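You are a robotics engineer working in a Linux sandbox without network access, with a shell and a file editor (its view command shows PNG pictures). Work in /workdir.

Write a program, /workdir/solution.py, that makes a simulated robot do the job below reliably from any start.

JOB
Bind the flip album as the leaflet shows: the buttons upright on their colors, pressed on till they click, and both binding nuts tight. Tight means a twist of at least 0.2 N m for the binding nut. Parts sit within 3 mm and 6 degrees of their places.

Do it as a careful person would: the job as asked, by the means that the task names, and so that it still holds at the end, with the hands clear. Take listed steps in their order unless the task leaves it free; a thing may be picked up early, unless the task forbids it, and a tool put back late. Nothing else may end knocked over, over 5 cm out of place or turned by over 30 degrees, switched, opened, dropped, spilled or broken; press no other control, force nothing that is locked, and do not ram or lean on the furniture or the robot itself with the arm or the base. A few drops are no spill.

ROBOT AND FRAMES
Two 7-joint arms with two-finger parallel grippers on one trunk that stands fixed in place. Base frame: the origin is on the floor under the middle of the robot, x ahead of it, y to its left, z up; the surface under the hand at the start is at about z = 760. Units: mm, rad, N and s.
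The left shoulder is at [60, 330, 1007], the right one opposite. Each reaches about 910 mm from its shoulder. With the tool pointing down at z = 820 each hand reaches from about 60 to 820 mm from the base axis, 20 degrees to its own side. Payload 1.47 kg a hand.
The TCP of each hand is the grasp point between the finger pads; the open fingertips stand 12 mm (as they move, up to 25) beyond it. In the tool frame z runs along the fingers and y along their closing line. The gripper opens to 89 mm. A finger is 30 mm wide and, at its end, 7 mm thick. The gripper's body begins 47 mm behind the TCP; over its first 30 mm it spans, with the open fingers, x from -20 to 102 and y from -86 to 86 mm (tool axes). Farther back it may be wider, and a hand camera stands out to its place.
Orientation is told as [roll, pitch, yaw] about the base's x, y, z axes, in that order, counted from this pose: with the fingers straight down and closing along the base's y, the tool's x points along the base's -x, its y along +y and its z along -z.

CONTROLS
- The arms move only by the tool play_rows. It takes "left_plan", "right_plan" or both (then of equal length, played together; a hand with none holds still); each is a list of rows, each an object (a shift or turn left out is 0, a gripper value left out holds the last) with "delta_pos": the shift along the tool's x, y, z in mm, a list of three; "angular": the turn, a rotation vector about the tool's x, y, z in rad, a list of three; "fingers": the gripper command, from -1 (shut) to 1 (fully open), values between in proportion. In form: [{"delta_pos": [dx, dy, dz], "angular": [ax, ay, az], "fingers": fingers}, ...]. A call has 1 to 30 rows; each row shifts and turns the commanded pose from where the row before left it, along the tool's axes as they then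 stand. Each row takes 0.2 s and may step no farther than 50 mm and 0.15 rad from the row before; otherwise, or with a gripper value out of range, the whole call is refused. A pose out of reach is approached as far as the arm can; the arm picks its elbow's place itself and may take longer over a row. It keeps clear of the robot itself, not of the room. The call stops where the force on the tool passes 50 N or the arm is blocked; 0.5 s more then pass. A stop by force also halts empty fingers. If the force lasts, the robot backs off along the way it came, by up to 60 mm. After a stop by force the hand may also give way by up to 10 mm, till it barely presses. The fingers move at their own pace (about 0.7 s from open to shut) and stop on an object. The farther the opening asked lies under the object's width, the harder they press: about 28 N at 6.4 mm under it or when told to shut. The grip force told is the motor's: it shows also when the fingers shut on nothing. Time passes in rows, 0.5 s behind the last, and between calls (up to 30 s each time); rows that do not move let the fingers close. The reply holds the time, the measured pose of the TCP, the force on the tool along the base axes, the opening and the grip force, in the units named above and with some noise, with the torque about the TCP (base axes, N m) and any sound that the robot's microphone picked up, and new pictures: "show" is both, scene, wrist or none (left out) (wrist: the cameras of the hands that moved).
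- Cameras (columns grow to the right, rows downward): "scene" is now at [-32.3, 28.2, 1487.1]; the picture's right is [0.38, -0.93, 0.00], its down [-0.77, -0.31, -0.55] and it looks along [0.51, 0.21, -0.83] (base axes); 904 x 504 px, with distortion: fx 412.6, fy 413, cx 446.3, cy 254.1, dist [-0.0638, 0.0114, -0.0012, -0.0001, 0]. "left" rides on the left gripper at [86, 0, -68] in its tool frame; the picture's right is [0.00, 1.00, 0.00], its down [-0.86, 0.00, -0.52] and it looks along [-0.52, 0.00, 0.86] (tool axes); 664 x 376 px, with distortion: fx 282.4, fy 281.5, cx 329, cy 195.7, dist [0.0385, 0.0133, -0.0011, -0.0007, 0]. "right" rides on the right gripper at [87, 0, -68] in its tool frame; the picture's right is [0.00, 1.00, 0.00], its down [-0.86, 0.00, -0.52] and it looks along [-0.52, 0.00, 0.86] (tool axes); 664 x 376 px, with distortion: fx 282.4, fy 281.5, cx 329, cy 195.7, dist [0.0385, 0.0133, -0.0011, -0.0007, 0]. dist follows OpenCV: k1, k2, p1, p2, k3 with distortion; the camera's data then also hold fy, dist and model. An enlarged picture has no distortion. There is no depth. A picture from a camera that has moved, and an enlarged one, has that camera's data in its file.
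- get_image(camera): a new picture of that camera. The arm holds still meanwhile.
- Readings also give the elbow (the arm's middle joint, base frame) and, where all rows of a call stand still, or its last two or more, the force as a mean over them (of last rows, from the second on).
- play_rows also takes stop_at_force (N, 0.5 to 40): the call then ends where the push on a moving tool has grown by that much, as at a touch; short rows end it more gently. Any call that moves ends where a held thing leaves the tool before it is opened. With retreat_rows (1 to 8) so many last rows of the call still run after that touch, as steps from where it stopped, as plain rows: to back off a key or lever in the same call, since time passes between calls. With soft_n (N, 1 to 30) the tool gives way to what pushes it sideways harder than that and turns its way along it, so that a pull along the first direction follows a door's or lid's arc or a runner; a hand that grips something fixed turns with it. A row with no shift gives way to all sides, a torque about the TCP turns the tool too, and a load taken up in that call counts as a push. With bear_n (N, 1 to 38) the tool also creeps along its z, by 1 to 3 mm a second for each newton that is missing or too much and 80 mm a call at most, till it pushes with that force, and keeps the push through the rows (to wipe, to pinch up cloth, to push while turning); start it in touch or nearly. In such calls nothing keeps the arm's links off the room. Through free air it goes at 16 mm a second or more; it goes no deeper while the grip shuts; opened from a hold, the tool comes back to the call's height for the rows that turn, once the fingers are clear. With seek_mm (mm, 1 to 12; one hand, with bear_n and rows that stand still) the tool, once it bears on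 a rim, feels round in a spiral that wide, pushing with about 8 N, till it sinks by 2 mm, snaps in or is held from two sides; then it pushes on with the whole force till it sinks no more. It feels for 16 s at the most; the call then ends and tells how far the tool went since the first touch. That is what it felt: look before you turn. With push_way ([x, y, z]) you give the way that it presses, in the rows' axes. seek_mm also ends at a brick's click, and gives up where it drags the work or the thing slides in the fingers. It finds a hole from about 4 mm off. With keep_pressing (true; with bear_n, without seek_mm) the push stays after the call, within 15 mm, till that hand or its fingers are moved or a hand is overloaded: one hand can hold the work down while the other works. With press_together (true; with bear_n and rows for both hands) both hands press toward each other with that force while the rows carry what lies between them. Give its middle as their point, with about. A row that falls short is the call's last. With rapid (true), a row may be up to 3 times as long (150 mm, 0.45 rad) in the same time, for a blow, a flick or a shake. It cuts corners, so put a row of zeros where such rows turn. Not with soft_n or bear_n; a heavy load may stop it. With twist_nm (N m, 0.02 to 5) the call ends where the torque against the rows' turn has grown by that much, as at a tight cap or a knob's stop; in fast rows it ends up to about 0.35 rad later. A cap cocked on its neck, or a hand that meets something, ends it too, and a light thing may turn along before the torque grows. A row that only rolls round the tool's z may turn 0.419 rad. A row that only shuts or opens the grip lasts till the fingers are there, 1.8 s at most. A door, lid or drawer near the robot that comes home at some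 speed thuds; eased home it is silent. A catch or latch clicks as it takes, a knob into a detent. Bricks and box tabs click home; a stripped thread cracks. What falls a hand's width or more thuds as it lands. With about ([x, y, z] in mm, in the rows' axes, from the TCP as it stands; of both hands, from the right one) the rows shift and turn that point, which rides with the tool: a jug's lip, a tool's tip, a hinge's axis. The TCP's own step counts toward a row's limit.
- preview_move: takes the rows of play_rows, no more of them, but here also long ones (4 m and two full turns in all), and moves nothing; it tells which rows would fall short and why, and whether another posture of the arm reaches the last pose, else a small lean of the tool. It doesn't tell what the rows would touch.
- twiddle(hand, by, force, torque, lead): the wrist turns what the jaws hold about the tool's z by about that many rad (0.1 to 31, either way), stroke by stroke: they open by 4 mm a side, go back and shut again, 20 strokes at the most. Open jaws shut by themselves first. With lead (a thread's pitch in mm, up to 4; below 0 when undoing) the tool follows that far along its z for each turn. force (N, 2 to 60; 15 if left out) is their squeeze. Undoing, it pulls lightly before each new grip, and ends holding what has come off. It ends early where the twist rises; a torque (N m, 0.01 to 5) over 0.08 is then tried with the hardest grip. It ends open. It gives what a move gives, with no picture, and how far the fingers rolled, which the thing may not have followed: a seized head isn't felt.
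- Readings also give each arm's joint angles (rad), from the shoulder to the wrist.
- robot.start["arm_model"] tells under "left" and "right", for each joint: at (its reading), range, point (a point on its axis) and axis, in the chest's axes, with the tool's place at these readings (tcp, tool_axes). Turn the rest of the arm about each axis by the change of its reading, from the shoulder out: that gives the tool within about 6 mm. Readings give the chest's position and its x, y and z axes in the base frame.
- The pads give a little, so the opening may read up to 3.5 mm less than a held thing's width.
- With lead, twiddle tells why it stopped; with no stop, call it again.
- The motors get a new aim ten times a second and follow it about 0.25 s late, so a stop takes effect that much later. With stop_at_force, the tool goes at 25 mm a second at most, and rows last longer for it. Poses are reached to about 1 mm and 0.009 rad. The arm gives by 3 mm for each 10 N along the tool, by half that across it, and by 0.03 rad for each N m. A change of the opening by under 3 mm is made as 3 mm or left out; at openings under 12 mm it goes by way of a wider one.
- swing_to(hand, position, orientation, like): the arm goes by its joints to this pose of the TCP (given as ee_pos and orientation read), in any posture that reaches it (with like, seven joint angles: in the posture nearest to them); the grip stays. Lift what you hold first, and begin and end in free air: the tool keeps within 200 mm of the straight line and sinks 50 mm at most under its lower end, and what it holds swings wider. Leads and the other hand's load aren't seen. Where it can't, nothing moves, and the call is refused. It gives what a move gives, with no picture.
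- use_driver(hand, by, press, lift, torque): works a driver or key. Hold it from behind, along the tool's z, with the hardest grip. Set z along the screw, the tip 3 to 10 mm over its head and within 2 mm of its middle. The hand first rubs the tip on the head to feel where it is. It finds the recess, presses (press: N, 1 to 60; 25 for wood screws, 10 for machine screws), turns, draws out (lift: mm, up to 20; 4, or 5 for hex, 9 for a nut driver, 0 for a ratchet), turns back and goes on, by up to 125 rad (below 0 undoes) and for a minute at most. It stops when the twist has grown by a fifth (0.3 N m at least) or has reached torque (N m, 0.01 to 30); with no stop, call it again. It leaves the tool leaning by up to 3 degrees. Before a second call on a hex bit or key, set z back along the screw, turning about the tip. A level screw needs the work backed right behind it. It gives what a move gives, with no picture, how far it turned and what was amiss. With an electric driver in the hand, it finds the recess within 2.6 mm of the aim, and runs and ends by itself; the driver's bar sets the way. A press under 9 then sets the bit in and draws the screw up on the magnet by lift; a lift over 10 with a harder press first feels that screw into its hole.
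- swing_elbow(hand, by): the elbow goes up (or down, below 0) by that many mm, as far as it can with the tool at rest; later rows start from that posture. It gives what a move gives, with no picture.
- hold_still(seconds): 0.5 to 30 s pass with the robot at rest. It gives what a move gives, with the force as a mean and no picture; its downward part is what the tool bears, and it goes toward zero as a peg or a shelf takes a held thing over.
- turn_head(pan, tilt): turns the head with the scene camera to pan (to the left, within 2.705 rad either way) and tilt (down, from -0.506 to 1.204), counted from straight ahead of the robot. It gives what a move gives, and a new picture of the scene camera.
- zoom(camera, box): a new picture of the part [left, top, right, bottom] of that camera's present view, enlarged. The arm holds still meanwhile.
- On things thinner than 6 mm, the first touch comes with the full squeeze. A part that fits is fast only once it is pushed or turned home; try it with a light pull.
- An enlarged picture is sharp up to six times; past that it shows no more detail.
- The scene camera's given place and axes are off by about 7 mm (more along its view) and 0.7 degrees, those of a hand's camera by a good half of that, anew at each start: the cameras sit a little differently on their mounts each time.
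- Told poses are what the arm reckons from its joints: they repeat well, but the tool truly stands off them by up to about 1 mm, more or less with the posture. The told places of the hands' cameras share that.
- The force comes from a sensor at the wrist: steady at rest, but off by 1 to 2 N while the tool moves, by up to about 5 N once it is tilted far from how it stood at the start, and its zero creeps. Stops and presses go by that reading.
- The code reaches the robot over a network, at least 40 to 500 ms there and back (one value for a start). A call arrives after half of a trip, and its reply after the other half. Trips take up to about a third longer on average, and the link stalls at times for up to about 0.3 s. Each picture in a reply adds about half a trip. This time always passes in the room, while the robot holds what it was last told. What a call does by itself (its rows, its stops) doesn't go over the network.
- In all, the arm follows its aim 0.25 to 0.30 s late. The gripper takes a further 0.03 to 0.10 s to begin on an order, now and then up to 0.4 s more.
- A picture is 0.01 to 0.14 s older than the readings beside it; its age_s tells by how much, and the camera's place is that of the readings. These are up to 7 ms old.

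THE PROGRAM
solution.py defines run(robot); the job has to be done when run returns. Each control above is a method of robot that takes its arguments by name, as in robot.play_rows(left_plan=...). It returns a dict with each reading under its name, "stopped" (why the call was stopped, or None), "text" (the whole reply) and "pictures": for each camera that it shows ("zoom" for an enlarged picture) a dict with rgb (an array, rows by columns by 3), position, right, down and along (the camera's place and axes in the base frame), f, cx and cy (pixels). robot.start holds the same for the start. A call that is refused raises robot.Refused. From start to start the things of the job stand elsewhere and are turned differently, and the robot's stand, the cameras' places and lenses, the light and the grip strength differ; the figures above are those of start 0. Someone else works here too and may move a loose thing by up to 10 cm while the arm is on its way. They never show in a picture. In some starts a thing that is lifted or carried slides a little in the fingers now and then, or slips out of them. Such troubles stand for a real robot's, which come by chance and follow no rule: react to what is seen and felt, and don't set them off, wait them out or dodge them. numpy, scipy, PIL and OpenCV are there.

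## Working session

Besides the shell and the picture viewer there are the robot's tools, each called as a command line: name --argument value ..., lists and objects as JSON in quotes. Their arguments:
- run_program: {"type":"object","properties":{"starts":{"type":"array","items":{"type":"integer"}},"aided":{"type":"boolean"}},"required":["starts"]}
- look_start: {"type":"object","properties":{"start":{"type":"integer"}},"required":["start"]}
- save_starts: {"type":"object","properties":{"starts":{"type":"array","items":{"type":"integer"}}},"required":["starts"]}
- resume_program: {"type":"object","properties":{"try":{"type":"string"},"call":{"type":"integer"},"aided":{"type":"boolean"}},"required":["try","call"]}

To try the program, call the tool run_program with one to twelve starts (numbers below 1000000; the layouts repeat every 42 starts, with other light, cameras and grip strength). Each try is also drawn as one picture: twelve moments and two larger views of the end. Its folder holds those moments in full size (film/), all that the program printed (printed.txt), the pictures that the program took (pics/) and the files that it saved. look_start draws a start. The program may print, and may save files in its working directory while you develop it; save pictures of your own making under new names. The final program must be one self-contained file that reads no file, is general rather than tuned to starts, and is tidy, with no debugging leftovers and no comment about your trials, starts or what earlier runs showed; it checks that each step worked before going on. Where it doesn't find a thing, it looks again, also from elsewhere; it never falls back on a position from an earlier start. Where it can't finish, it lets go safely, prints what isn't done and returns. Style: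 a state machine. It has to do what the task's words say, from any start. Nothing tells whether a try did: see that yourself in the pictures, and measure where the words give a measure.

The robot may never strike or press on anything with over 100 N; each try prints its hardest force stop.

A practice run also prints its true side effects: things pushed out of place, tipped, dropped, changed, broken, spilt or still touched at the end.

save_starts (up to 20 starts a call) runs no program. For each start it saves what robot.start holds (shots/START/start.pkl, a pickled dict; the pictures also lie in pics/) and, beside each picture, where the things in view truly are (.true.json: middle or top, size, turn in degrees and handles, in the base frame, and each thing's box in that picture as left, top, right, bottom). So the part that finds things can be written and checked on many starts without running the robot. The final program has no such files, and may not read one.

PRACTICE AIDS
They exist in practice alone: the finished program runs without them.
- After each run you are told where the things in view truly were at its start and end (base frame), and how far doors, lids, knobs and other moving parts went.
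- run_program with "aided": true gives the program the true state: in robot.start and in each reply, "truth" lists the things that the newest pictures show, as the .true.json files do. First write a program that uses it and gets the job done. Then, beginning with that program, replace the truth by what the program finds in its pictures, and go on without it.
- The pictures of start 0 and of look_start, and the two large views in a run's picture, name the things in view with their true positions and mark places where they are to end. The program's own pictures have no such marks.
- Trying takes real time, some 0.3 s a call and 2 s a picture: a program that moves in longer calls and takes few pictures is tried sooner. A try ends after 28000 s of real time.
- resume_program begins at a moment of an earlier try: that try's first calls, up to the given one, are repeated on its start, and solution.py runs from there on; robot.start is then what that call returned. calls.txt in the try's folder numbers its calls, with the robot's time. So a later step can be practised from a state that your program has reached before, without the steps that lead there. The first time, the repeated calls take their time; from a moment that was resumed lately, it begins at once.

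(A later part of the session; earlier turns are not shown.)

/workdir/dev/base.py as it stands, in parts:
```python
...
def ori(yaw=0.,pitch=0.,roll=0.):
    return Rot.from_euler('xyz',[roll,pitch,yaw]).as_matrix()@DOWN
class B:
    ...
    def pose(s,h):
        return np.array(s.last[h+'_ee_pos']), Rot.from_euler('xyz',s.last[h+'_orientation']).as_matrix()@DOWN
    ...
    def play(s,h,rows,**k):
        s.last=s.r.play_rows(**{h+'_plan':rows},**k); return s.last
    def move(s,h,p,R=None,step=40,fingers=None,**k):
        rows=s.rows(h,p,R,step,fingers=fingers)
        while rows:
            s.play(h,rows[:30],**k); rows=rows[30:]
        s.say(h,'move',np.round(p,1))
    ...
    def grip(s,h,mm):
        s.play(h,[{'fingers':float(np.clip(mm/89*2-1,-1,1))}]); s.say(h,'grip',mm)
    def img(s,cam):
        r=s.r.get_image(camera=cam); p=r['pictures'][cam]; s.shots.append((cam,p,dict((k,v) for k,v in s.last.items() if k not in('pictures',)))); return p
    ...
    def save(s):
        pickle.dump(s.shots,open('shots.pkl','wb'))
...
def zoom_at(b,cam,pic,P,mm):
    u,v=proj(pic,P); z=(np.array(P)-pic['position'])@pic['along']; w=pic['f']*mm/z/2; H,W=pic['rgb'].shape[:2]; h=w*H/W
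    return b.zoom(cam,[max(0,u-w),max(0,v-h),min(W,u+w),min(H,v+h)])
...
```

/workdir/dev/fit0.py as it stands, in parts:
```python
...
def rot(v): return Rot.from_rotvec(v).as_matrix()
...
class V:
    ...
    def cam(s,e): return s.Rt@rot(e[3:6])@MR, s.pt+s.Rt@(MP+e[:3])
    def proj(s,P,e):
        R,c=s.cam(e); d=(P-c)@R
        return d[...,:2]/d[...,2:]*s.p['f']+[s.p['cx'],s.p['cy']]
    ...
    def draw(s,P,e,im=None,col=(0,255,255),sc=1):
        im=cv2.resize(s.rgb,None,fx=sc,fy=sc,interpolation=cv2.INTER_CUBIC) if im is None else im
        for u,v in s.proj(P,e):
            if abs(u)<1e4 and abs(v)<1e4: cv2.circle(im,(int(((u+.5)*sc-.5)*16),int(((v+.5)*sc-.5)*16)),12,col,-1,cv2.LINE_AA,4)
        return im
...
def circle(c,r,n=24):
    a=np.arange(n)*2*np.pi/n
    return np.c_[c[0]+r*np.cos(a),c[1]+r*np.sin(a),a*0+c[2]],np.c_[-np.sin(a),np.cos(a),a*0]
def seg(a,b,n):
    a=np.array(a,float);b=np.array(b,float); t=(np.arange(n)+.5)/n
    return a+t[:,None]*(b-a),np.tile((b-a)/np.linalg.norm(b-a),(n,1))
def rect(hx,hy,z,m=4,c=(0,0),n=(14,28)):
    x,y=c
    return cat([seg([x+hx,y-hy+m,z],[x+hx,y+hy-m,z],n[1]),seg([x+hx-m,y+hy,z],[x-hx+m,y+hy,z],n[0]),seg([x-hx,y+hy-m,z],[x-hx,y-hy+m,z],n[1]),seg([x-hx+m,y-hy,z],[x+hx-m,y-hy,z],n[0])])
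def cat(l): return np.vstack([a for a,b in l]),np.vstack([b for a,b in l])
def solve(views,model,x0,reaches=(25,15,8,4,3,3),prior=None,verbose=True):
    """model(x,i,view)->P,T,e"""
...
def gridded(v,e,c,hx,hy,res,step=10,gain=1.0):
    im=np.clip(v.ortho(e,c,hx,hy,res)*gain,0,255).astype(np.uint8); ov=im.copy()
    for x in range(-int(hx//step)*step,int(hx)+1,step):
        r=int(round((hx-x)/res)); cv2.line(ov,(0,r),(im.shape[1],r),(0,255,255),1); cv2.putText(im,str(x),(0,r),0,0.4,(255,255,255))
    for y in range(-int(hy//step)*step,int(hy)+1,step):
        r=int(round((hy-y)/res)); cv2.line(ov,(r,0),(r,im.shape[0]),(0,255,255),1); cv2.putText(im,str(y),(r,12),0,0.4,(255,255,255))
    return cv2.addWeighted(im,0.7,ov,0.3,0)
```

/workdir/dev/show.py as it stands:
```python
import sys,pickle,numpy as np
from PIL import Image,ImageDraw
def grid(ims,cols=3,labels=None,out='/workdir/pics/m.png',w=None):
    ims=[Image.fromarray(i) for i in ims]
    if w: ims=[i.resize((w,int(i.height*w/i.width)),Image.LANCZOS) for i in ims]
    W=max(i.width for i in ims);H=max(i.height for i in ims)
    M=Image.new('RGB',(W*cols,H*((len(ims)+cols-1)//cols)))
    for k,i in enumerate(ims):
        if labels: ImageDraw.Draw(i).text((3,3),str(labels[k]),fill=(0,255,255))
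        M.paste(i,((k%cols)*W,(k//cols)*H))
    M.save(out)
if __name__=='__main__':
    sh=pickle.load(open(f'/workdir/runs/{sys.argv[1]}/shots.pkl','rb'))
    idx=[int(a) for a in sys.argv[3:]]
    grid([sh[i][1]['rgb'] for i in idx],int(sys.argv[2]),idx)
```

View /workdir/pics/m.png

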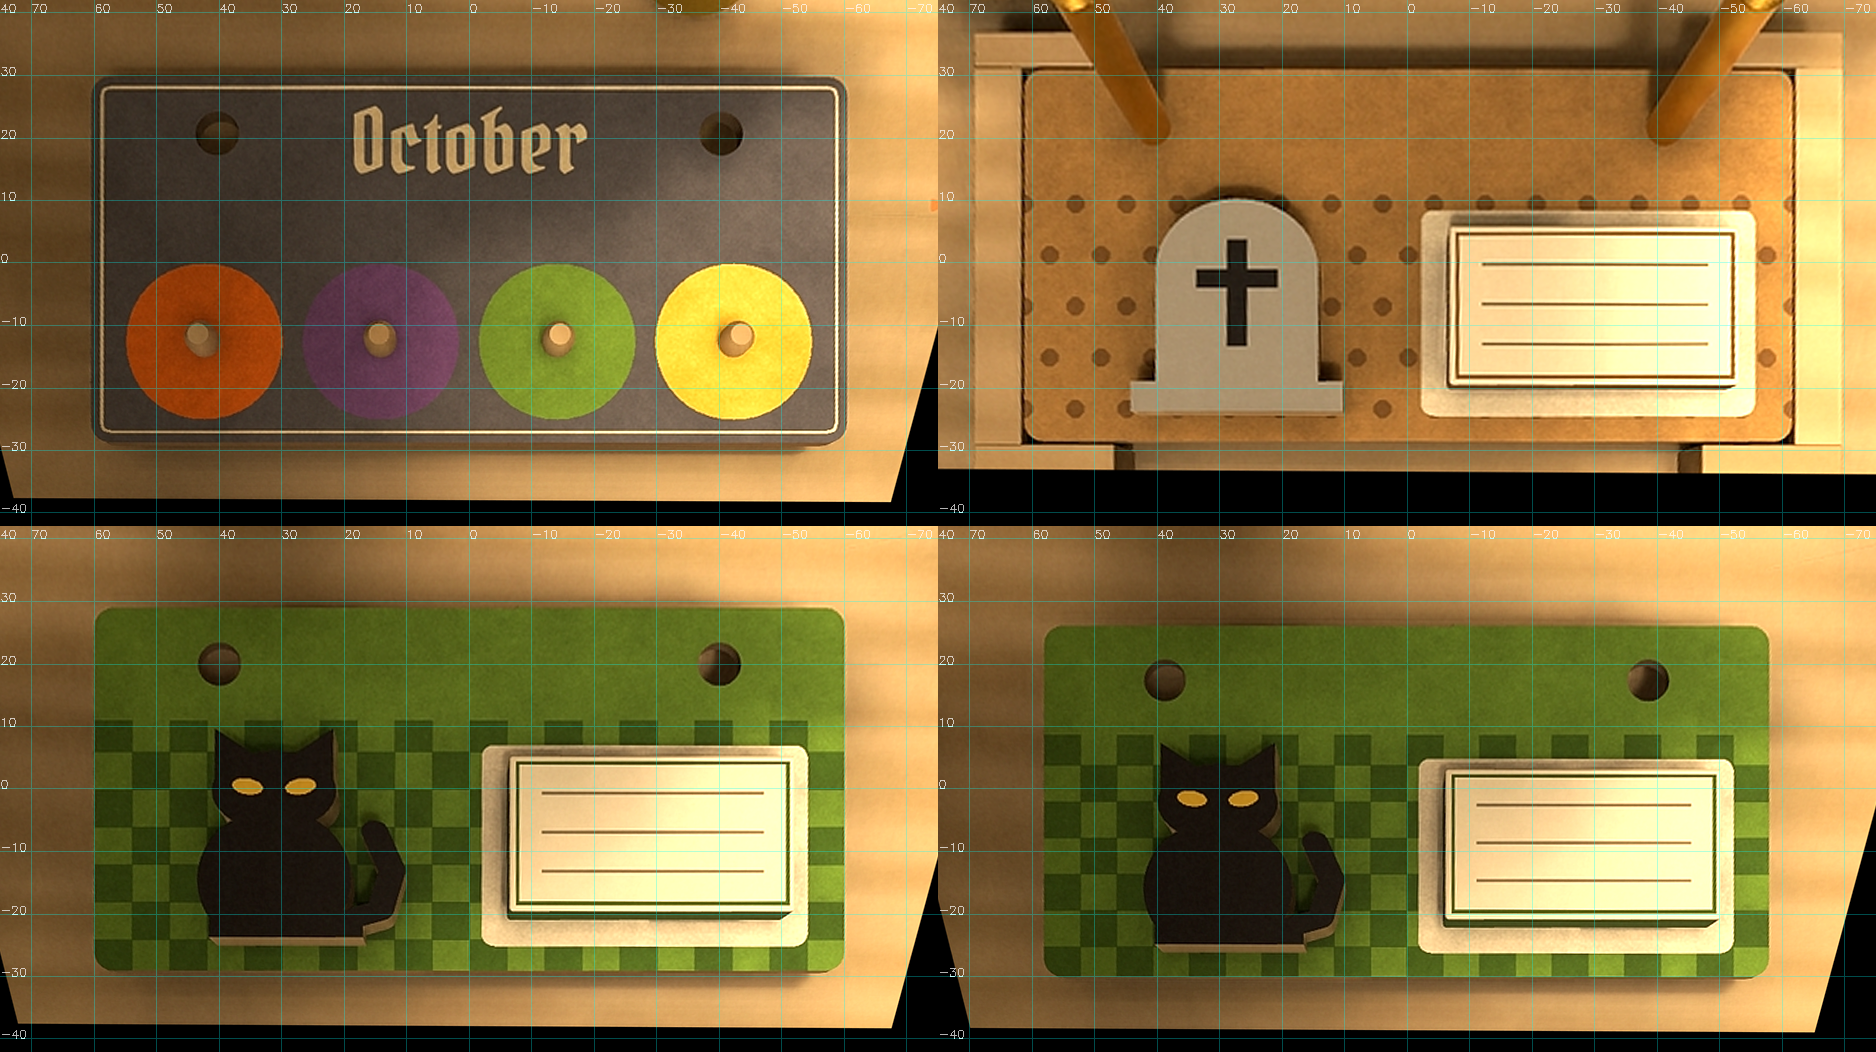

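```bash
cd /workdir/dev; cat > t2.py <<'E'
from fit0 import *
from show import grid
sh=pickle.load(open('/workdir/runs/006_start0/shots.pkl','rb'))
e=np.load('e0.npy')
def fitp(idx,shape,x0,d0,reaches=(4,3,3,2),name='',lock=False):
    vs=[V(sh[i]) for i in idx]
    def model(x,i,v):
        P,T=shape(x[6:],v); R=rot(x[3:6]); return P@R.T+x[:3],T@R.T,e
    x=solve(vs,model,list(x0)+[0,0,0]+list(d0),reaches=reaches,prior=(lambda x:x[3:6]*1e4) if lock else None,verbose=False)
    print(name,x[:3],x[3:6]*1000,x[6:])
    return [v.draw(model(x,0,v)[0],e) for v in vs]
ims=[]
for idx in ([23],[25],[23,25]):
  fitp(idx,lambda d,v:cat([circle([20,40,0],3.4),circle([20,-40,0],3.4)]+[circle([d[0],k*d[1],0],d[2]) for k in (-1.5,-.5,.5,1.5)]+[circle([d[0],k*d[1],d[3]],d[4],12) for k in (-1.5,-.5,.5,1.5)]),[526.8,345.1,778.7],[-13,28,12.4,4,1.7],name='cover')
pg=lambda d,v:cat([rect(29,60,0),rect(16,26,0,3,(-9,-28)),circle([20,40,0],3.4),circle([20,-40,0],3.4)])
fitp([27],pg,[526.8,500,778.5],[],name='cream',reaches=(8,4,2,2));fitp([29],pg,[423,500,778.5],[],name='orange',reaches=(8,4,2,2));fitp([31],pg,[423,15,778.5],[],name='purple',reaches=(8,4,2,2))
def posts(d,v):
    out=[]
    c=v.cam(e)[1]-np.array([475,180,781])
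    for s in (1,-1):
        p=np.array([20,40*s,0.]); u=(c-p)[:2]; L=np.linalg.norm(u); u/=L; w=np.array([-u[1],u[0]]); r=d[0]
        for k in (1,-1):
            q=np.r_[p[:2]+u*r*r/L+k*w*r*np.sqrt(1-r*r/L/L),0]; out.append(seg(q+[0,0,8],q+[0,0,45],10))
        out.append(circle(p+[0,0,d[1]],d[2],12))
    return out
fitp([13,15,17,19,21],lambda d,v:cat([rect(29,60,0),rect(16,26,0,3,(-9,-28))]+posts(d,v)),[474.8,180.2,781],[3,60,2],name='jig',reaches=(6,5,3,3,2))
for i in (13,15,17,19,21):
  ims+=[gridded(V(sh[i]),e,[495,140,841],8,8,0.05,2)]
for i in (13,15,17,19,21):
  ims+=[gridded(V(sh[i]),e,[495,220,841],8,8,0.05,2)]
grid(ims,5)
E
python3 t2.py
```

```text
cover [526.902 345.158 779.242] [-1.082  4.305 -1.089] [-13.047  27.979  12.425   3.929   1.592]
cover [526.887 344.942 778.863] [-1.349 -1.482 -1.145] [-12.984  28.011  12.424   4.014   1.578]
cover [527.013 345.113 778.72 ] [-2.32  -5.951 -1.807] [-13.013  28.088  12.457   4.035   1.588]
cream [526.767 500.235 777.962] [-0.696 -2.877 -0.555] []
orange [422.795 500.131 778.319] [-2.005 -3.009 -1.407] []
purple [422.639  15.215 778.194] [-1.953 -2.41  -1.453] []
jig [474.856 180.087 782.164] [-2.716 -4.132 -1.227] [ 2.845 57.213  1.562]
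```

View /workdir/pics/m.png

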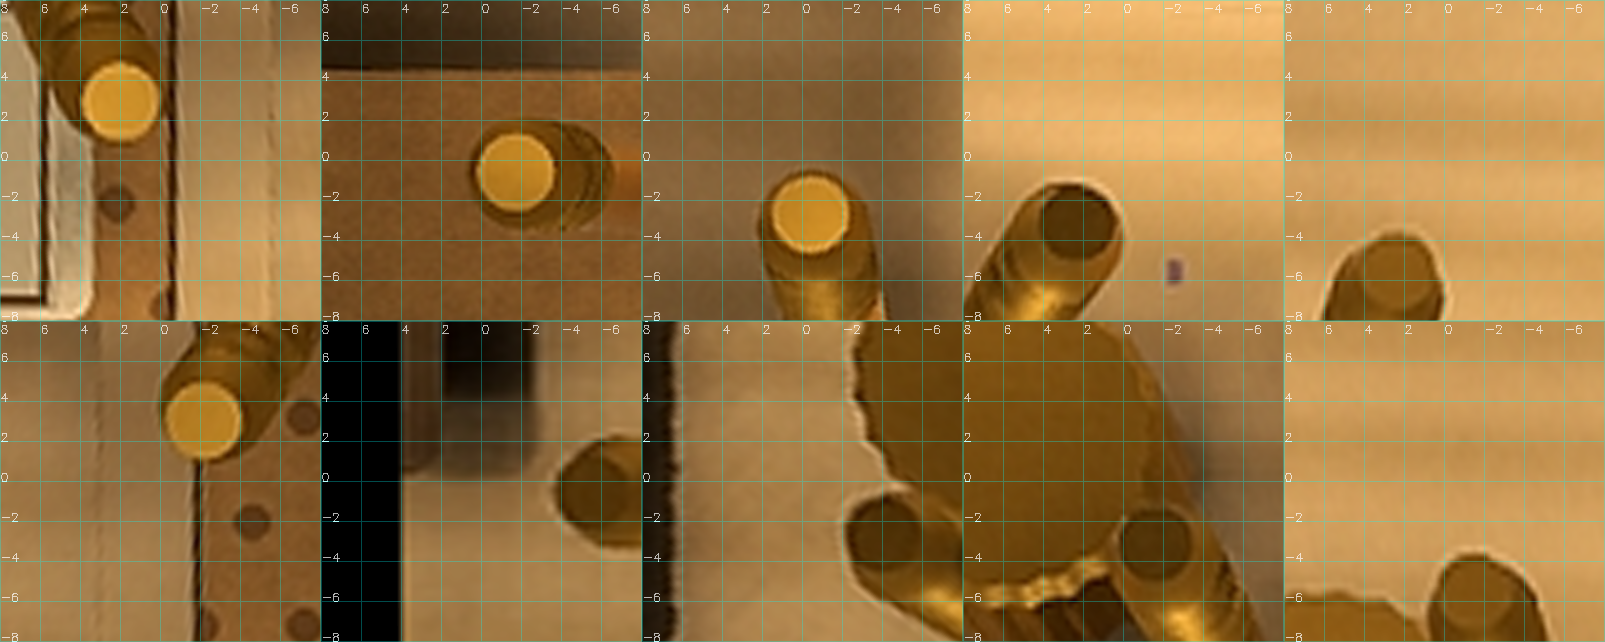

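```bash
cd /workdir/dev; cat > t4.py <<'E'
exec(open('t2.py').read().split("ims=[]")[0])
exec("def posts"+open('t2.py').read().split("def posts")[1].split("fitp(")[0])
fitp([13,15,17,19,21],lambda d,v:cat([rect(29,60,0),rect(16,26,0,3,(-9,-28))]+posts(d,v)),[474.8,180.1,782.1],[3,53,2],name='jig',reaches=(4,3,3,2))
def tip(w): return 12+np.sqrt(55**2-(w/2-9)**2)-42.04
vs=[V(sh[i]) for i in (37,39,41,43)]
for v in vs: v.Rt=np.eye(3); v.pt=np.zeros(3)
def fingers(d,v):
    w=v.l['left_gripper_width']; t=tip(w); out=[]
    for s in (1,-1):
        y=s*(w/2+d[0])
        out+=[seg([10,y,t+d[1]],[-10,y,t+d[1]],14),seg([-d[2],y,t-5],[-d[2],y,t-25],14),seg([d[3],s*(w/2+3),t+d[4]],[d[3],s*(w/2+5.5),t+d[4]],5),
              seg([d[3],s*(w/2+d[5]),t-3],[d[3],s*(w/2+d[5]),t-12],8)]
    return cat(out)
def model(x,i,v):
    P,T=fingers(x[3:],v); return P,T,np.r_[e[:3]+x[:3],e[3:]]
x=solve(vs,model,[0,0,0,0,0,15,16,0,7],reaches=(8,5,3,2),prior=lambda x:np.r_[x[0],x[1]*0.01,x[2]]*100)
print(x,[v.l['left_gripper_width'] for v in vs])
ims=[]
for v in vs:
    P,T,ee=model(x,0,v); v.rgb=np.clip((v.rgb/255.)**0.6*255,0,255).astype(np.uint8); ims.append(v.draw(P,ee,sc=2)[200:,200:1150])
grid(ims,2)
E
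python3 t4.py
```

```text
jig [474.854 180.098 782.168] [-1.587  0.401 -0.684] [ 2.878 53.027  1.957]
median px 0.09101215869189705 inl 0.9929078014184397
[-0.    -0.153  0.    -0.013 -2.355 14.604 16.012  1.322  6.935] [88.8, 58.0, 30.0, 14.0]
```

View /workdir/pics/m.png

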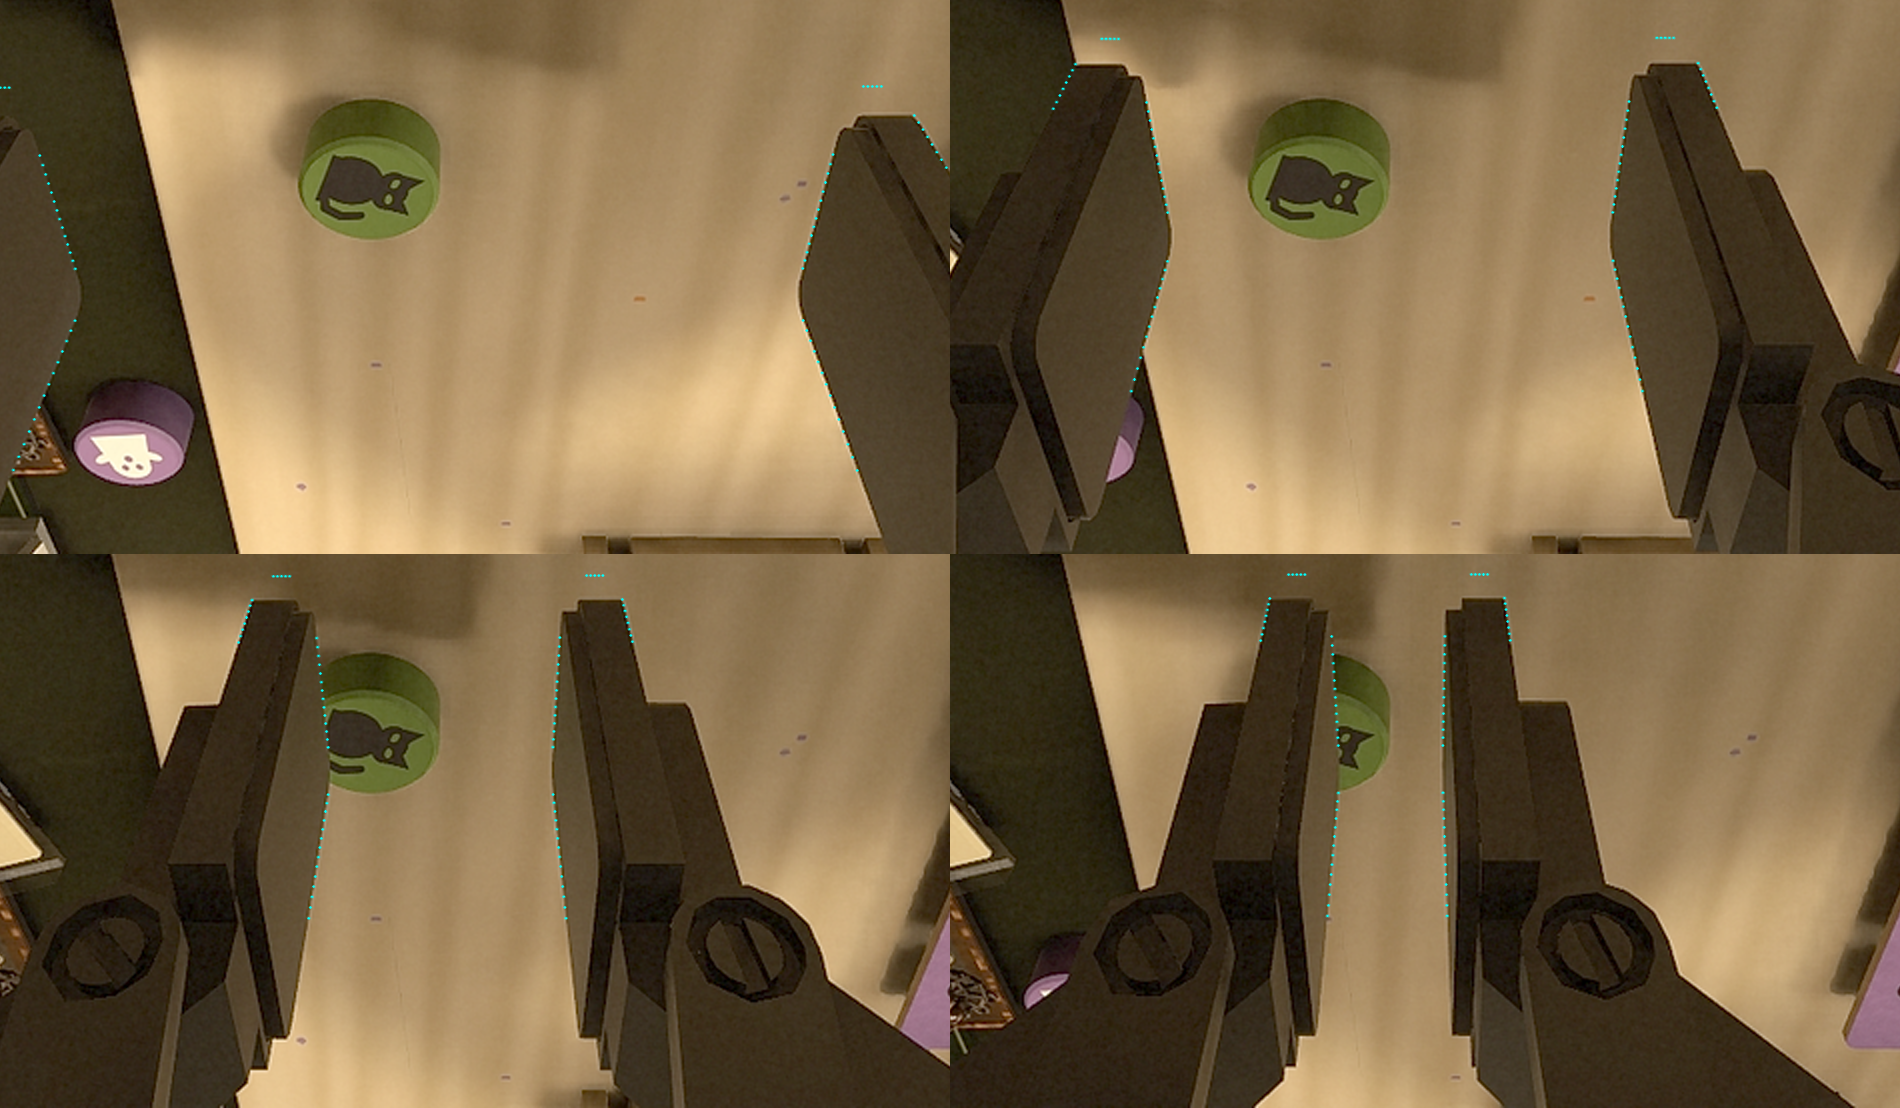

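```bash
cd /workdir/dev; cat > t5.py <<'E'
from fit0 import *
from show import grid
sh=pickle.load(open('/workdir/runs/006_start0/shots.pkl','rb'))
s4=pickle.load(open('/workdir/runs/004_start0/shots.pkl','rb'))
e=np.load('e0.npy')
def tri(obs):
    A=np.zeros((3,3));b=np.zeros(3)
    for v,(u,w) in obs:
        R,c=v.cam(e); d=R@np.array([(u-v.p['cx'])/v.p['f'],(w-v.p['cy'])/v.p['f'],1]); d/=np.linalg.norm(d); M=np.eye(3)-np.outer(d,d); A+=M; b+=M@c
    return np.linalg.solve(A,b)
print('nut top',tri([(V(sh[13]),(116,62)),(V(sh[15]),(244,314)),(V(sh[21]),(498,241))]))
print('front nut',tri([(V(sh[45]),(273,165)),(V(sh[47]),(302,140))]))
def vert(v,c,h=20,res=0.06):
    R,cam=v.cam(e); u=np.array(c)-cam; u[2]=0; u/=np.linalg.norm(u); w=np.array([-u[1],u[0],0])
    a=np.arange(h,-h,-res); P=np.array(c)+a[:,None,None]*np.array([0,0,1.])+a[None,:,None]*w; uv=v.proj(P,e).astype(np.float32)
    im=cv2.remap(v.rgb,uv[...,0],uv[...,1],cv2.INTER_CUBIC); return im
ims=[gridded(V(sh[13]),e,[537,250,786],16,16,0.07,2),gridded(V(sh[45]),e,[353,288,780],16,16,0.07,2),gridded(V(sh[47]),e,[353,288,780],16,16,0.07,2),gridded(V(sh[25]),e,[583.6,306,776],16,16,0.07,2),
gridded(V(sh[49]),e,[394.8,210.1,778],16,16,0.07,2,1.5),gridded(V(sh[51]),e,[394.8,210.1,778],16,16,0.07,2,1.5),gridded(V(sh[15]),e,[394.8,150.1,778],16,16,0.07,2),gridded(V(sh[37]),e,[552,-6,776],16,16,0.07,2,2)]
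grid(ims,4)
E
python3 t5.py
```

```text
nut top [530.73  247.642 780.42 ]
front nut [352.412 287.435 777.762]
```

View /workdir/pics/m.png

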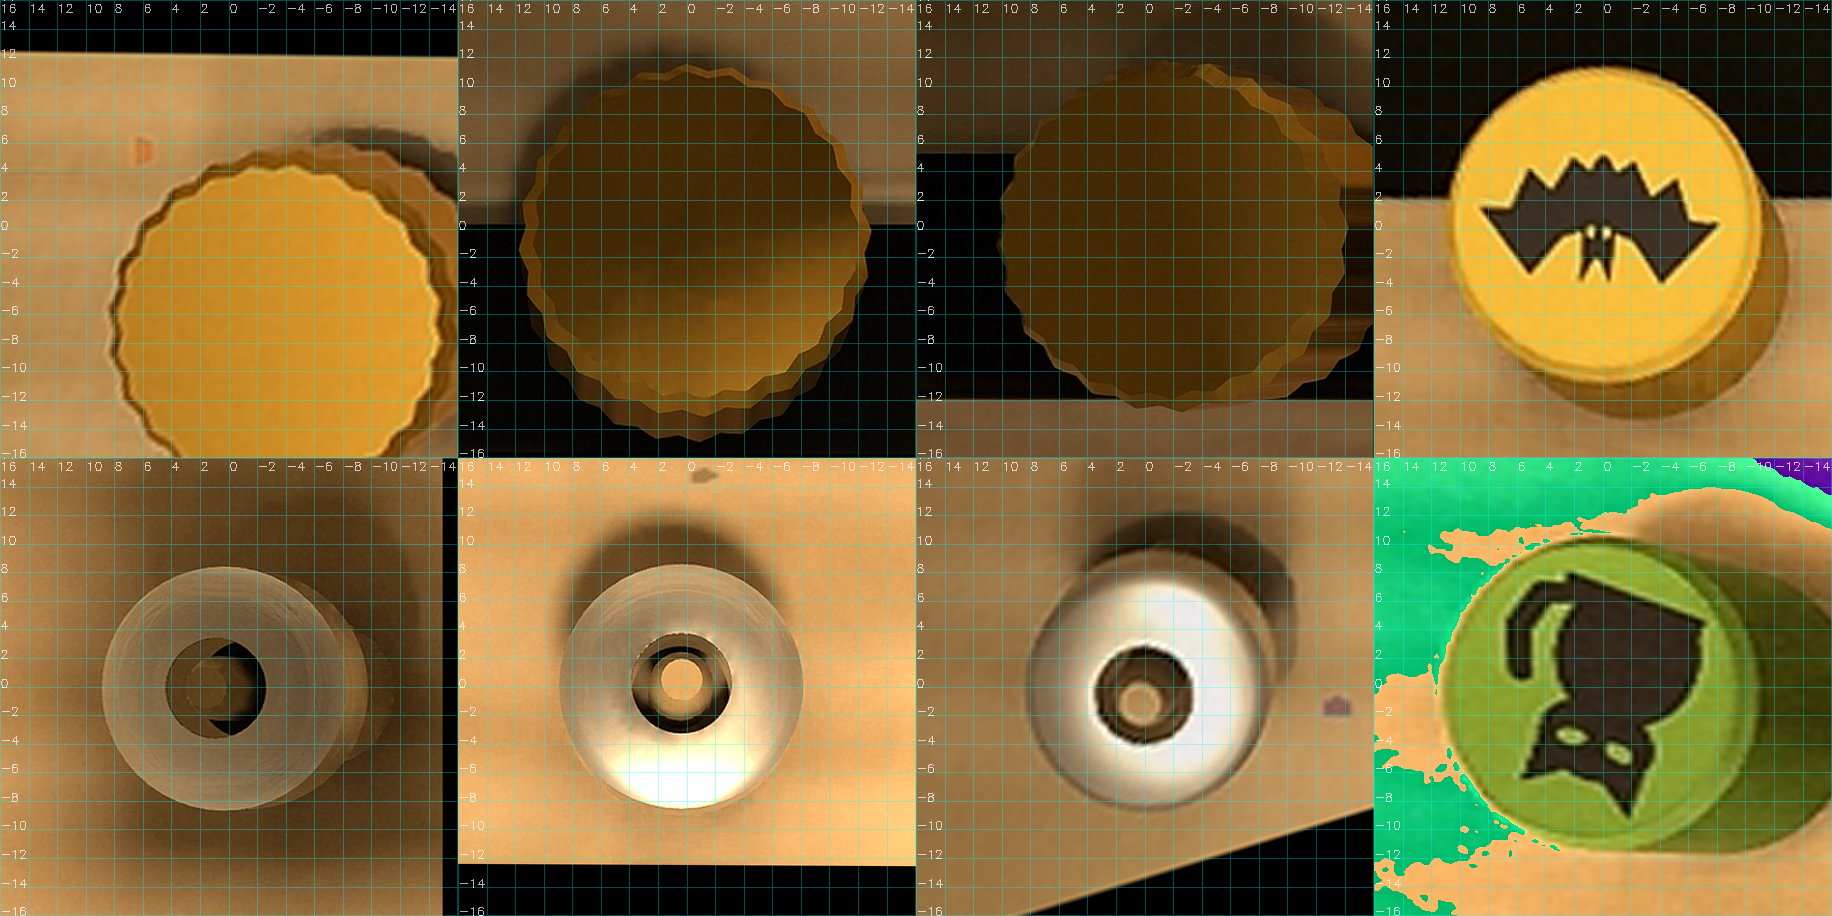

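```bash
cd /workdir; cat dev/base.py > solution.py; cat >> solution.py <<'E'
def run(robot):
    b=B(robot)
    out=B.say; B.say=lambda *a:None
    b.move('right',[330,-540,1060])
    h='left'
    def err(tag,p,R):
        p0,R0=b.pose(h); print(tag,b.last['t'],np.round(p0-p,1),np.round(Rot.from_matrix(R0@R.T).as_rotvec()*1000).astype(int),b.last[h+'_ft_force'])
    R=ori(1.57)
    for p in ([495,180,900.],[430,-100,850.],[495,180,900.]):
        p=np.array(p)
        b.move(h,p,R); err('big',p,R)
        b.last=robot.hold_still(seconds=1); err('hold',p,R)
        for k in range(3):
            b.move(h,p,R); err('fix',p,R)
        for dz in (-5,-5,-20,30):
            b.play(h,[{'delta_pos':[0,0,-dz/abs(dz)*5]}]*int(abs(dz)/5)); p=p+[0,0,dz]; err('dz%d'%dz,p,R)
        for dy in (0.3,0.3,0.3,-0.3,-0.3,-0.3):
            b.play(h,[{'delta_pos':[0,dy,0]}]); p=p+[-dy,0,0]; err('dy%.1f'%dy,p,R)
    # nut behind the jig
    N=np.array([531,247.3,0])
    R=ori(0.0)
    b.move(h,N+[0,0,880],R); b.grip(h,40); b.move(h,N+[0,0,830],R); b.move(h,N+[0,0,830],R)
    b.move(h,N+[0,0,797],R,step=5,stop_at_force=5); out(b,h,'down')
    b.grip(h,20); out(b,h,'grip')
    b.move(h,N+[0,0,900],R,step=10); out(b,h,'up')
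    p=b.img(h); zoom_at(b,h,p,b.pose(h)[0]-[0,0,20],50)
    b.move(h,[420,30,1000],ori(0)); b.move(h,[420,30,1000],Rot.from_euler('y',-np.pi/2).as_matrix()@ori(0)); out(b,h,'side')
    p=b.img('scene'); 
    b.move(h,[420,30,1000],ori(0))
    b.move(h,[420,30,1050],ori(np.pi/2))
    b.move('right',[420,-150,930],ori(0,0,0))
    Rr=Rot.from_euler('x',np.pi/2-0.3).as_matrix()@ori(np.pi/2*0)
    b.move('right',[400,-120,1000],Rot.from_euler('x',np.pi/2).as_matrix()@ori(0)); out(b,'right','look')
    p=b.img('right'); zoom_at(b,'right',p,b.pose(h)[0]-[0,0,22],60)
    b.move(h,[420,30,1090],ori(0))
    p=b.img('right'); zoom_at(b,'right',p,b.pose(h)[0]-[0,0,22],60)
    b.save()
E
```

```text
(no output)
```

run_program --starts '[0]' --aided true

```text
start 0: the program ran to its end; ended at 97 s after 67 calls; force stops 0; side effects: al nut0 is still touched; picture: runs/007_start0/film.png
truly, at the start (base frame, mm): spacer strip middle [387.0, -140.0, 778.0], turned -90.0 degrees; green album page middle [423.0, 345.0, 779.0], turned -90.0 degrees; spacer strip middle [431.0, -140.0, 778.0], turned -90.0 degrees; cream album page middle [527.0, 500.0, 779.0], turned -90.0 degrees; spacer strip middle [475.0, -140.0, 778.0], turned -90.0 degrees; purple album page middle [423.0, 15.0, 779.0], turned -90.0 degrees; spacer strip middle [519.0, -140.0, 778.0], turned -90.0 degrees; orange album page middle [423.0, 500.0, 779.0], turned -90.0 degrees; spacer strip middle [563.0, -140.0, 778.0], turned -90.0 degrees; album front cover middle [527.0, 345.0, 778.0], turned -90.0 degrees; washer middle [395.0, 210.0, 776.0], turned -90.0 degrees; washer middle [395.0, 150.0, 776.0], turned -90.0 degrees; pumpkin button middle [354.0, 18.0, 769.0], turned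 -111.0 degrees; ghost button middle [606.0, 75.0, 765.0], turned 5.0 degrees; cat button middle [552.0, -6.0, 771.0], turned 70.0 degrees; bat button middle [584.0, 306.0, 771.0], turned 86.0 degrees
truly, at the end (base frame, mm): spacer strip middle [387.0, -140.0, 778.0], turned -90.0 degrees; green album page middle [423.0, 345.0, 779.0], turned -90.0 degrees; spacer strip middle [431.0, -140.0, 778.0], turned -90.0 degrees; cream album page middle [527.0, 500.0, 779.0], turned -90.0 degrees; spacer strip middle [475.0, -140.0, 778.0], turned -90.0 degrees; purple album page middle [423.0, 15.0, 779.0], turned -90.0 degrees; spacer strip middle [519.0, -140.0, 778.0], turned -90.0 degrees; orange album page middle [423.0, 500.0, 779.0], turned -90.0 degrees; spacer strip middle [563.0, -140.0, 778.0], turned -90.0 degrees; album front cover middle [527.0, 345.0, 778.0], turned -90.0 degrees; washer middle [395.0, 210.0, 776.0], turned -90.0 degrees; washer middle [395.0, 150.0, 776.0], turned -90.0 degrees; pumpkin button middle [354.0, 18.0, 769.0], turned -111.0 degrees; ghost button middle [606.0, 75.0, 765.0], turned 5.0 degrees; cat button middle [552.0, -6.0, 771.0], turned 70.0 degrees; bat button middle [584.0, 306.0, 771.0], turned 86.0 degrees
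1  0.6 -0.5] [-2  0  7] [0.0, 0.2, 0.2]
dy0.3 19.5 [-0.8  0.3 -0.5] [-2  0  7] [0.2, 0.0, 0.3]
dy-0.3 20.5 [ 0.1  0.7 -0.6] [-3  0  7] [0.1, 0.3, 0.1]
dy-0.3 21.4 [-0.2  0.7 -0.6] [-2  0  7] [0.2, 0.3, 0.1]
dy-0.3 22.4 [-0.5  0.7 -0.6] [-2  0  7] [0.0, 0.2, 0.0]
big 24.8 [-0.5  0.  -0.7] [ 0 -2  3] [0.1, 0.3, 0.2]
hold 26.5 [-0.6  0.5 -0.6] [-2 -2  3] [0.0, 0.1, 0.1]
fix 27.5 [ 0.6 -0.3  0.5] [ 5  2 -8] [0.0, -0.1, -0.4]
fix 28.5 [-0.4 -0.5  0. ] [-2 -2  3] [0.2, 0.2, -0.4]
fix 29.5 [-0.3 -0.4  0.1] [-2 -2  3] [0.1, 0.0, -0.3]
dz-5 30.5 [ 0.3  0.4 -0.3] [-2 -2  1] [-0.1, -0.1, 0.6]
dz-5 31.5 [ 0.3  0.5 -0.7] [-2 -2  3] [0.2, 0.0, 0.3]
dz-20 33.1 [-0.1  0.8  0.1] [-2 -2  3] [0.1, -0.2, 0.3]
dz30 35.1 [ 0.2  0.5 -0.3] [-2 -2  3] [0.0, -0.2, -0.2]
dy0.3 36.1 [ 0.   0.5 -0.4] [-2 -2  3] [0.3, -0.3, -0.2]
dy0.3 37.1 [ 0.1  0.3 -0.3] [-2 -2  3] [0.2, -0.2, -0.4]
dy0.3 38.0 [ 0.4  0.3 -0.3] [-2 -2  3] [0.2, -0.2, -0.3]
dy-0.3 39.1 [ 0.1  0.3 -0.3] [-2 -2  3] [0.2, -0.1, -0.4]
dy-0.3 40.0 [-0.2  0.3 -0.3] [-2 -2  3] [0.1, 0.0, -0.2]
dy-0.3 41.0 [-0.5  0.3 -0.3] [-2 -2  3] [0.2, -0.1, -0.2]
big 43.4 [1.3 0.1 0.1] [ 1  0 -1] [-0.2, 0.3, -0.4]
hold 45.1 [ 1.3 -0.2  0. ] [ 3  0 -1] [0.1, 0.3, 0.0]
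fix 46.1 [ 0.2 -0.7  0.2] [ 3  0 -1] [0.3, 0.2, 0.0]
fix 47.1 [-0.3  0.7  0. ] [-5 -2  1] [0.0, -0.3, 0.0]
fix 48.1 [0.4 0.  0.2] [ 3  0 -1] [0.1, 0.3, 0.1]
dz-5 49.1 [ 0.2 -0.3 -0.3] [3 1 1] [-0.1, -0.3, 0.1]
dz-5 50.1 [-0.1  0.4 -0.1] [3 1 1] [0.2, -0.1, 0.2]
dz-20 51.7 [-0.1  0.  -0.3] [3 1 1] [0.2, 0.0, -0.4]
dz30 53.6 [-0.3  0.   0.4] [ 3  0 -1] [0.2, 0.2, -0.2]
dy0.3 54.6 [0.1 0.  0.3] [ 3  0 -1] [0.1, 0.1, -0.1]
dy0.3 55.6 [ 0.4 -0.1  0.3] [ 3  0 -1] [0.1, 0.2, -0.1]
dy0.3 56.6 [-0.2  0.   0.2] [ 3  0 -1] [0.2, 0.3, -0.1]
dy-0.3 57.6 [-0.4  0.3  0.1] [ 3  0 -1] [0.0, 0.2, 0.0]
dy-0.3 58.6 [0.5 0.5 0.2] [3 0 1] [0.1, 0.3, -0.2]
dy-0.3 59.6 [0.1 0.5 0.1] [ 3  0 -1] [0.1, 0.3, -0.3]
68.6 left down -> [530.7, 247.1, 796.7] [0.004, -0.002, 0.002] F [0.1, 0.0, 0.1] T [0.0, 0.02, 0.01] w 40.0 0.0 None
69.8 left grip -> [530.6, 247.0, 796.7] [0.004, -0.003, 0.002] F [0.2, 0.1, 0.1] T [-0.01, 0.04, 0.0] w 24.8 18.6 None
72.8 left up -> [531.2, 247.4, 900.2] [0.0, 0.003, 0.002] F [0.0, -0.5, -0.4] T [0.07, 0.01, -0.01] w 24.8 18.4 None
78.8 left side -> [419.6, 30.4, 1000.4] [-1.97, -1.565, 1.967] F [0.0, -0.1, -1.7] T [0.01, -0.19, 0.02] w 24.8 18.5 None
91.8 right look -> [399.6, -120.4, 1000.2] [1.58, -0.007, 0.004] F [-0.8, 0.4, -0.4] T [0.06, -0.15, -0.16] w 88.8 0.1 None
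```

```bash
cd /workdir; cat runs/007_start0/printed.txt | head -50; python3 dev/show.py 007_start0 3 1 3 4 5 6
```

```text
big 6.2 [ 0.2 -0.1  0.5] [-3  0  3] [0.2, -0.2, 0.2]
hold 8.0 [ 0.1 -0.1  0.2] [-3  0 -1] [0.1, 0.0, 0.2]
fix 9.0 [ 0.1 -0.1  0.2] [-3  0 -1] [0.0, -0.1, 0.1]
fix 10.0 [ 0.2 -0.3  0.3] [ 6  2 -1] [0.0, 0.0, -0.2]
fix 10.9 [-0.6  1.1 -1. ] [-3  0  7] [-0.3, -0.1, -0.4]
dz-5 12.0 [-0.5  1.  -0.4] [-2  0  7] [0.1, -0.1, -0.2]
dz-5 13.0 [-0.3  0.9 -0.5] [-2  0  7] [-0.1, 0.2, 0.4]
dz-20 14.5 [-0.6  0.9 -0.6] [-2  0  7] [0.1, 0.0, 0.1]
dz30 16.5 [-0.7  0.6 -0.3] [-3 -2  7] [0.0, 0.2, 0.1]
dy0.3 17.5 [-0.4  0.6 -0.6] [-2  0  7] [0.0, 0.1, 0.2]
dy0.3 18.5 [-0.1  0.6 -0.5] [-2  0  7] [0.0, 0.2, 0.2]
dy0.3 19.5 [-0.8  0.3 -0.5] [-2  0  7] [0.2, 0.0, 0.3]
dy-0.3 20.5 [ 0.1  0.7 -0.6] [-3  0  7] [0.1, 0.3, 0.1]
dy-0.3 21.4 [-0.2  0.7 -0.6] [-2  0  7] [0.2, 0.3, 0.1]
dy-0.3 22.4 [-0.5  0.7 -0.6] [-2  0  7] [0.0, 0.2, 0.0]
big 24.8 [-0.5  0.  -0.7] [ 0 -2  3] [0.1, 0.3, 0.2]
hold 26.5 [-0.6  0.5 -0.6] [-2 -2  3] [0.0, 0.1, 0.1]
fix 27.5 [ 0.6 -0.3  0.5] [ 5  2 -8] [0.0, -0.1, -0.4]
fix 28.5 [-0.4 -0.5  0. ] [-2 -2  3] [0.2, 0.2, -0.4]
fix 29.5 [-0.3 -0.4  0.1] [-2 -2  3] [0.1, 0.0, -0.3]
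dz-5 30.5 [ 0.3  0.4 -0.3] [-2 -2  1] [-0.1, -0.1, 0.6]
dz-5 31.5 [ 0.3  0.5 -0.7] [-2 -2  3] [0.2, 0.0, 0.3]
dz-20 33.1 [-0.1  0.8  0.1] [-2 -2  3] [0.1, -0.2, 0.3]
dz30 35.1 [ 0.2  0.5 -0.3] [-2 -2  3] [0.0, -0.2, -0.2]
dy0.3 36.1 [ 0.   0.5 -0.4] [-2 -2  3] [0.3, -0.3, -0.2]
dy0.3 37.1 [ 0.1  0.3 -0.3] [-2 -2  3] [0.2, -0.2, -0.4]
dy0.3 38.0 [ 0.4  0.3 -0.3] [-2 -2  3] [0.2, -0.2, -0.3]
dy-0.3 39.1 [ 0.1  0.3 -0.3] [-2 -2  3] [0.2, -0.1, -0.4]
dy-0.3 40.0 [-0.2  0.3 -0.3] [-2 -2  3] [0.1, 0.0, -0.2]
dy-0.3 41.0 [-0.5  0.3 -0.3] [-2 -2  3] [0.2, -0.1, -0.2]
big 43.4 [1.3 0.1 0.1] [ 1  0 -1] [-0.2, 0.3, -0.4]
hold 45.1 [ 1.3 -0.2  0. ] [ 3  0 -1] [0.1, 0.3, 0.0]
fix 46.1 [ 0.2 -0.7  0.2] [ 3  0 -1] [0.3, 0.2, 0.0]
fix 47.1 [-0.3  0.7  0. ] [-5 -2  1] [0.0, -0.3, 0.0]
fix 48.1 [0.4 0.  0.2] [ 3  0 -1] [0.1, 0.3, 0.1]
dz-5 49.1 [ 0.2 -0.3 -0.3] [3 1 1] [-0.1, -0.3, 0.1]
dz-5 50.1 [-0.1  0.4 -0.1] [3 1 1] [0.2, -0.1, 0.2]
dz-20 51.7 [-0.1  0.  -0.3] [3 1 1] [0.2, 0.0, -0.4]
dz30 53.6 [-0.3  0.   0.4] [ 3  0 -1] [0.2, 0.2, -0.2]
dy0.3 54.6 [0.1 0.  0.3] [ 3  0 -1] [0.1, 0.1, -0.1]
dy0.3 55.6 [ 0.4 -0.1  0.3] [ 3  0 -1] [0.1, 0.2, -0.1]
dy0.3 56.6 [-0.2  0.   0.2] [ 3  0 -1] [0.2, 0.3, -0.1]
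dy-0.3 57.6 [-0.4  0.3  0.1] [ 3  0 -1] [0.0, 0.2, 0.0]
dy-0.3 58.6 [0.5 0.5 0.2] [3 0 1] [0.1, 0.3, -0.2]
dy-0.3 59.6 [0.1 0.5 0.1] [ 3  0 -1] [0.1, 0.3, -0.3]
68.6 left down -> [530.7, 247.1, 796.7] [0.004, -0.002, 0.002] F [0.1, 0.0, 0.1] T [0.0, 0.02, 0.01] w 40.0 0.0 None
69.8 left grip -> [530.6, 247.0, 796.7] [0.004, -0.003, 0.002] F [0.2, 0.1, 0.1] T [-0.01, 0.04, 0.0] w 24.8 18.6 None
72.8 left up -> [531.2, 247.4, 900.2] [0.0, 0.003, 0.002] F [0.0, -0.5, -0.4] T [0.07, 0.01, -0.01] w 24.8 18.4 None
78.8 left side -> [419.6, 30.4, 1000.4] [-1.97, -1.565, 1.967] F [0.0, -0.1, -1.7] T [0.01, -0.19, 0.02] w 24.8 18.5 None
91.8 right look -> [399.6, -120.4, 1000.2] [1.58, -0.007, 0.004] F [-0.8, 0.4, -0.4] T [0.06, -0.15, -0.16] w 88.8 0.1 None
```

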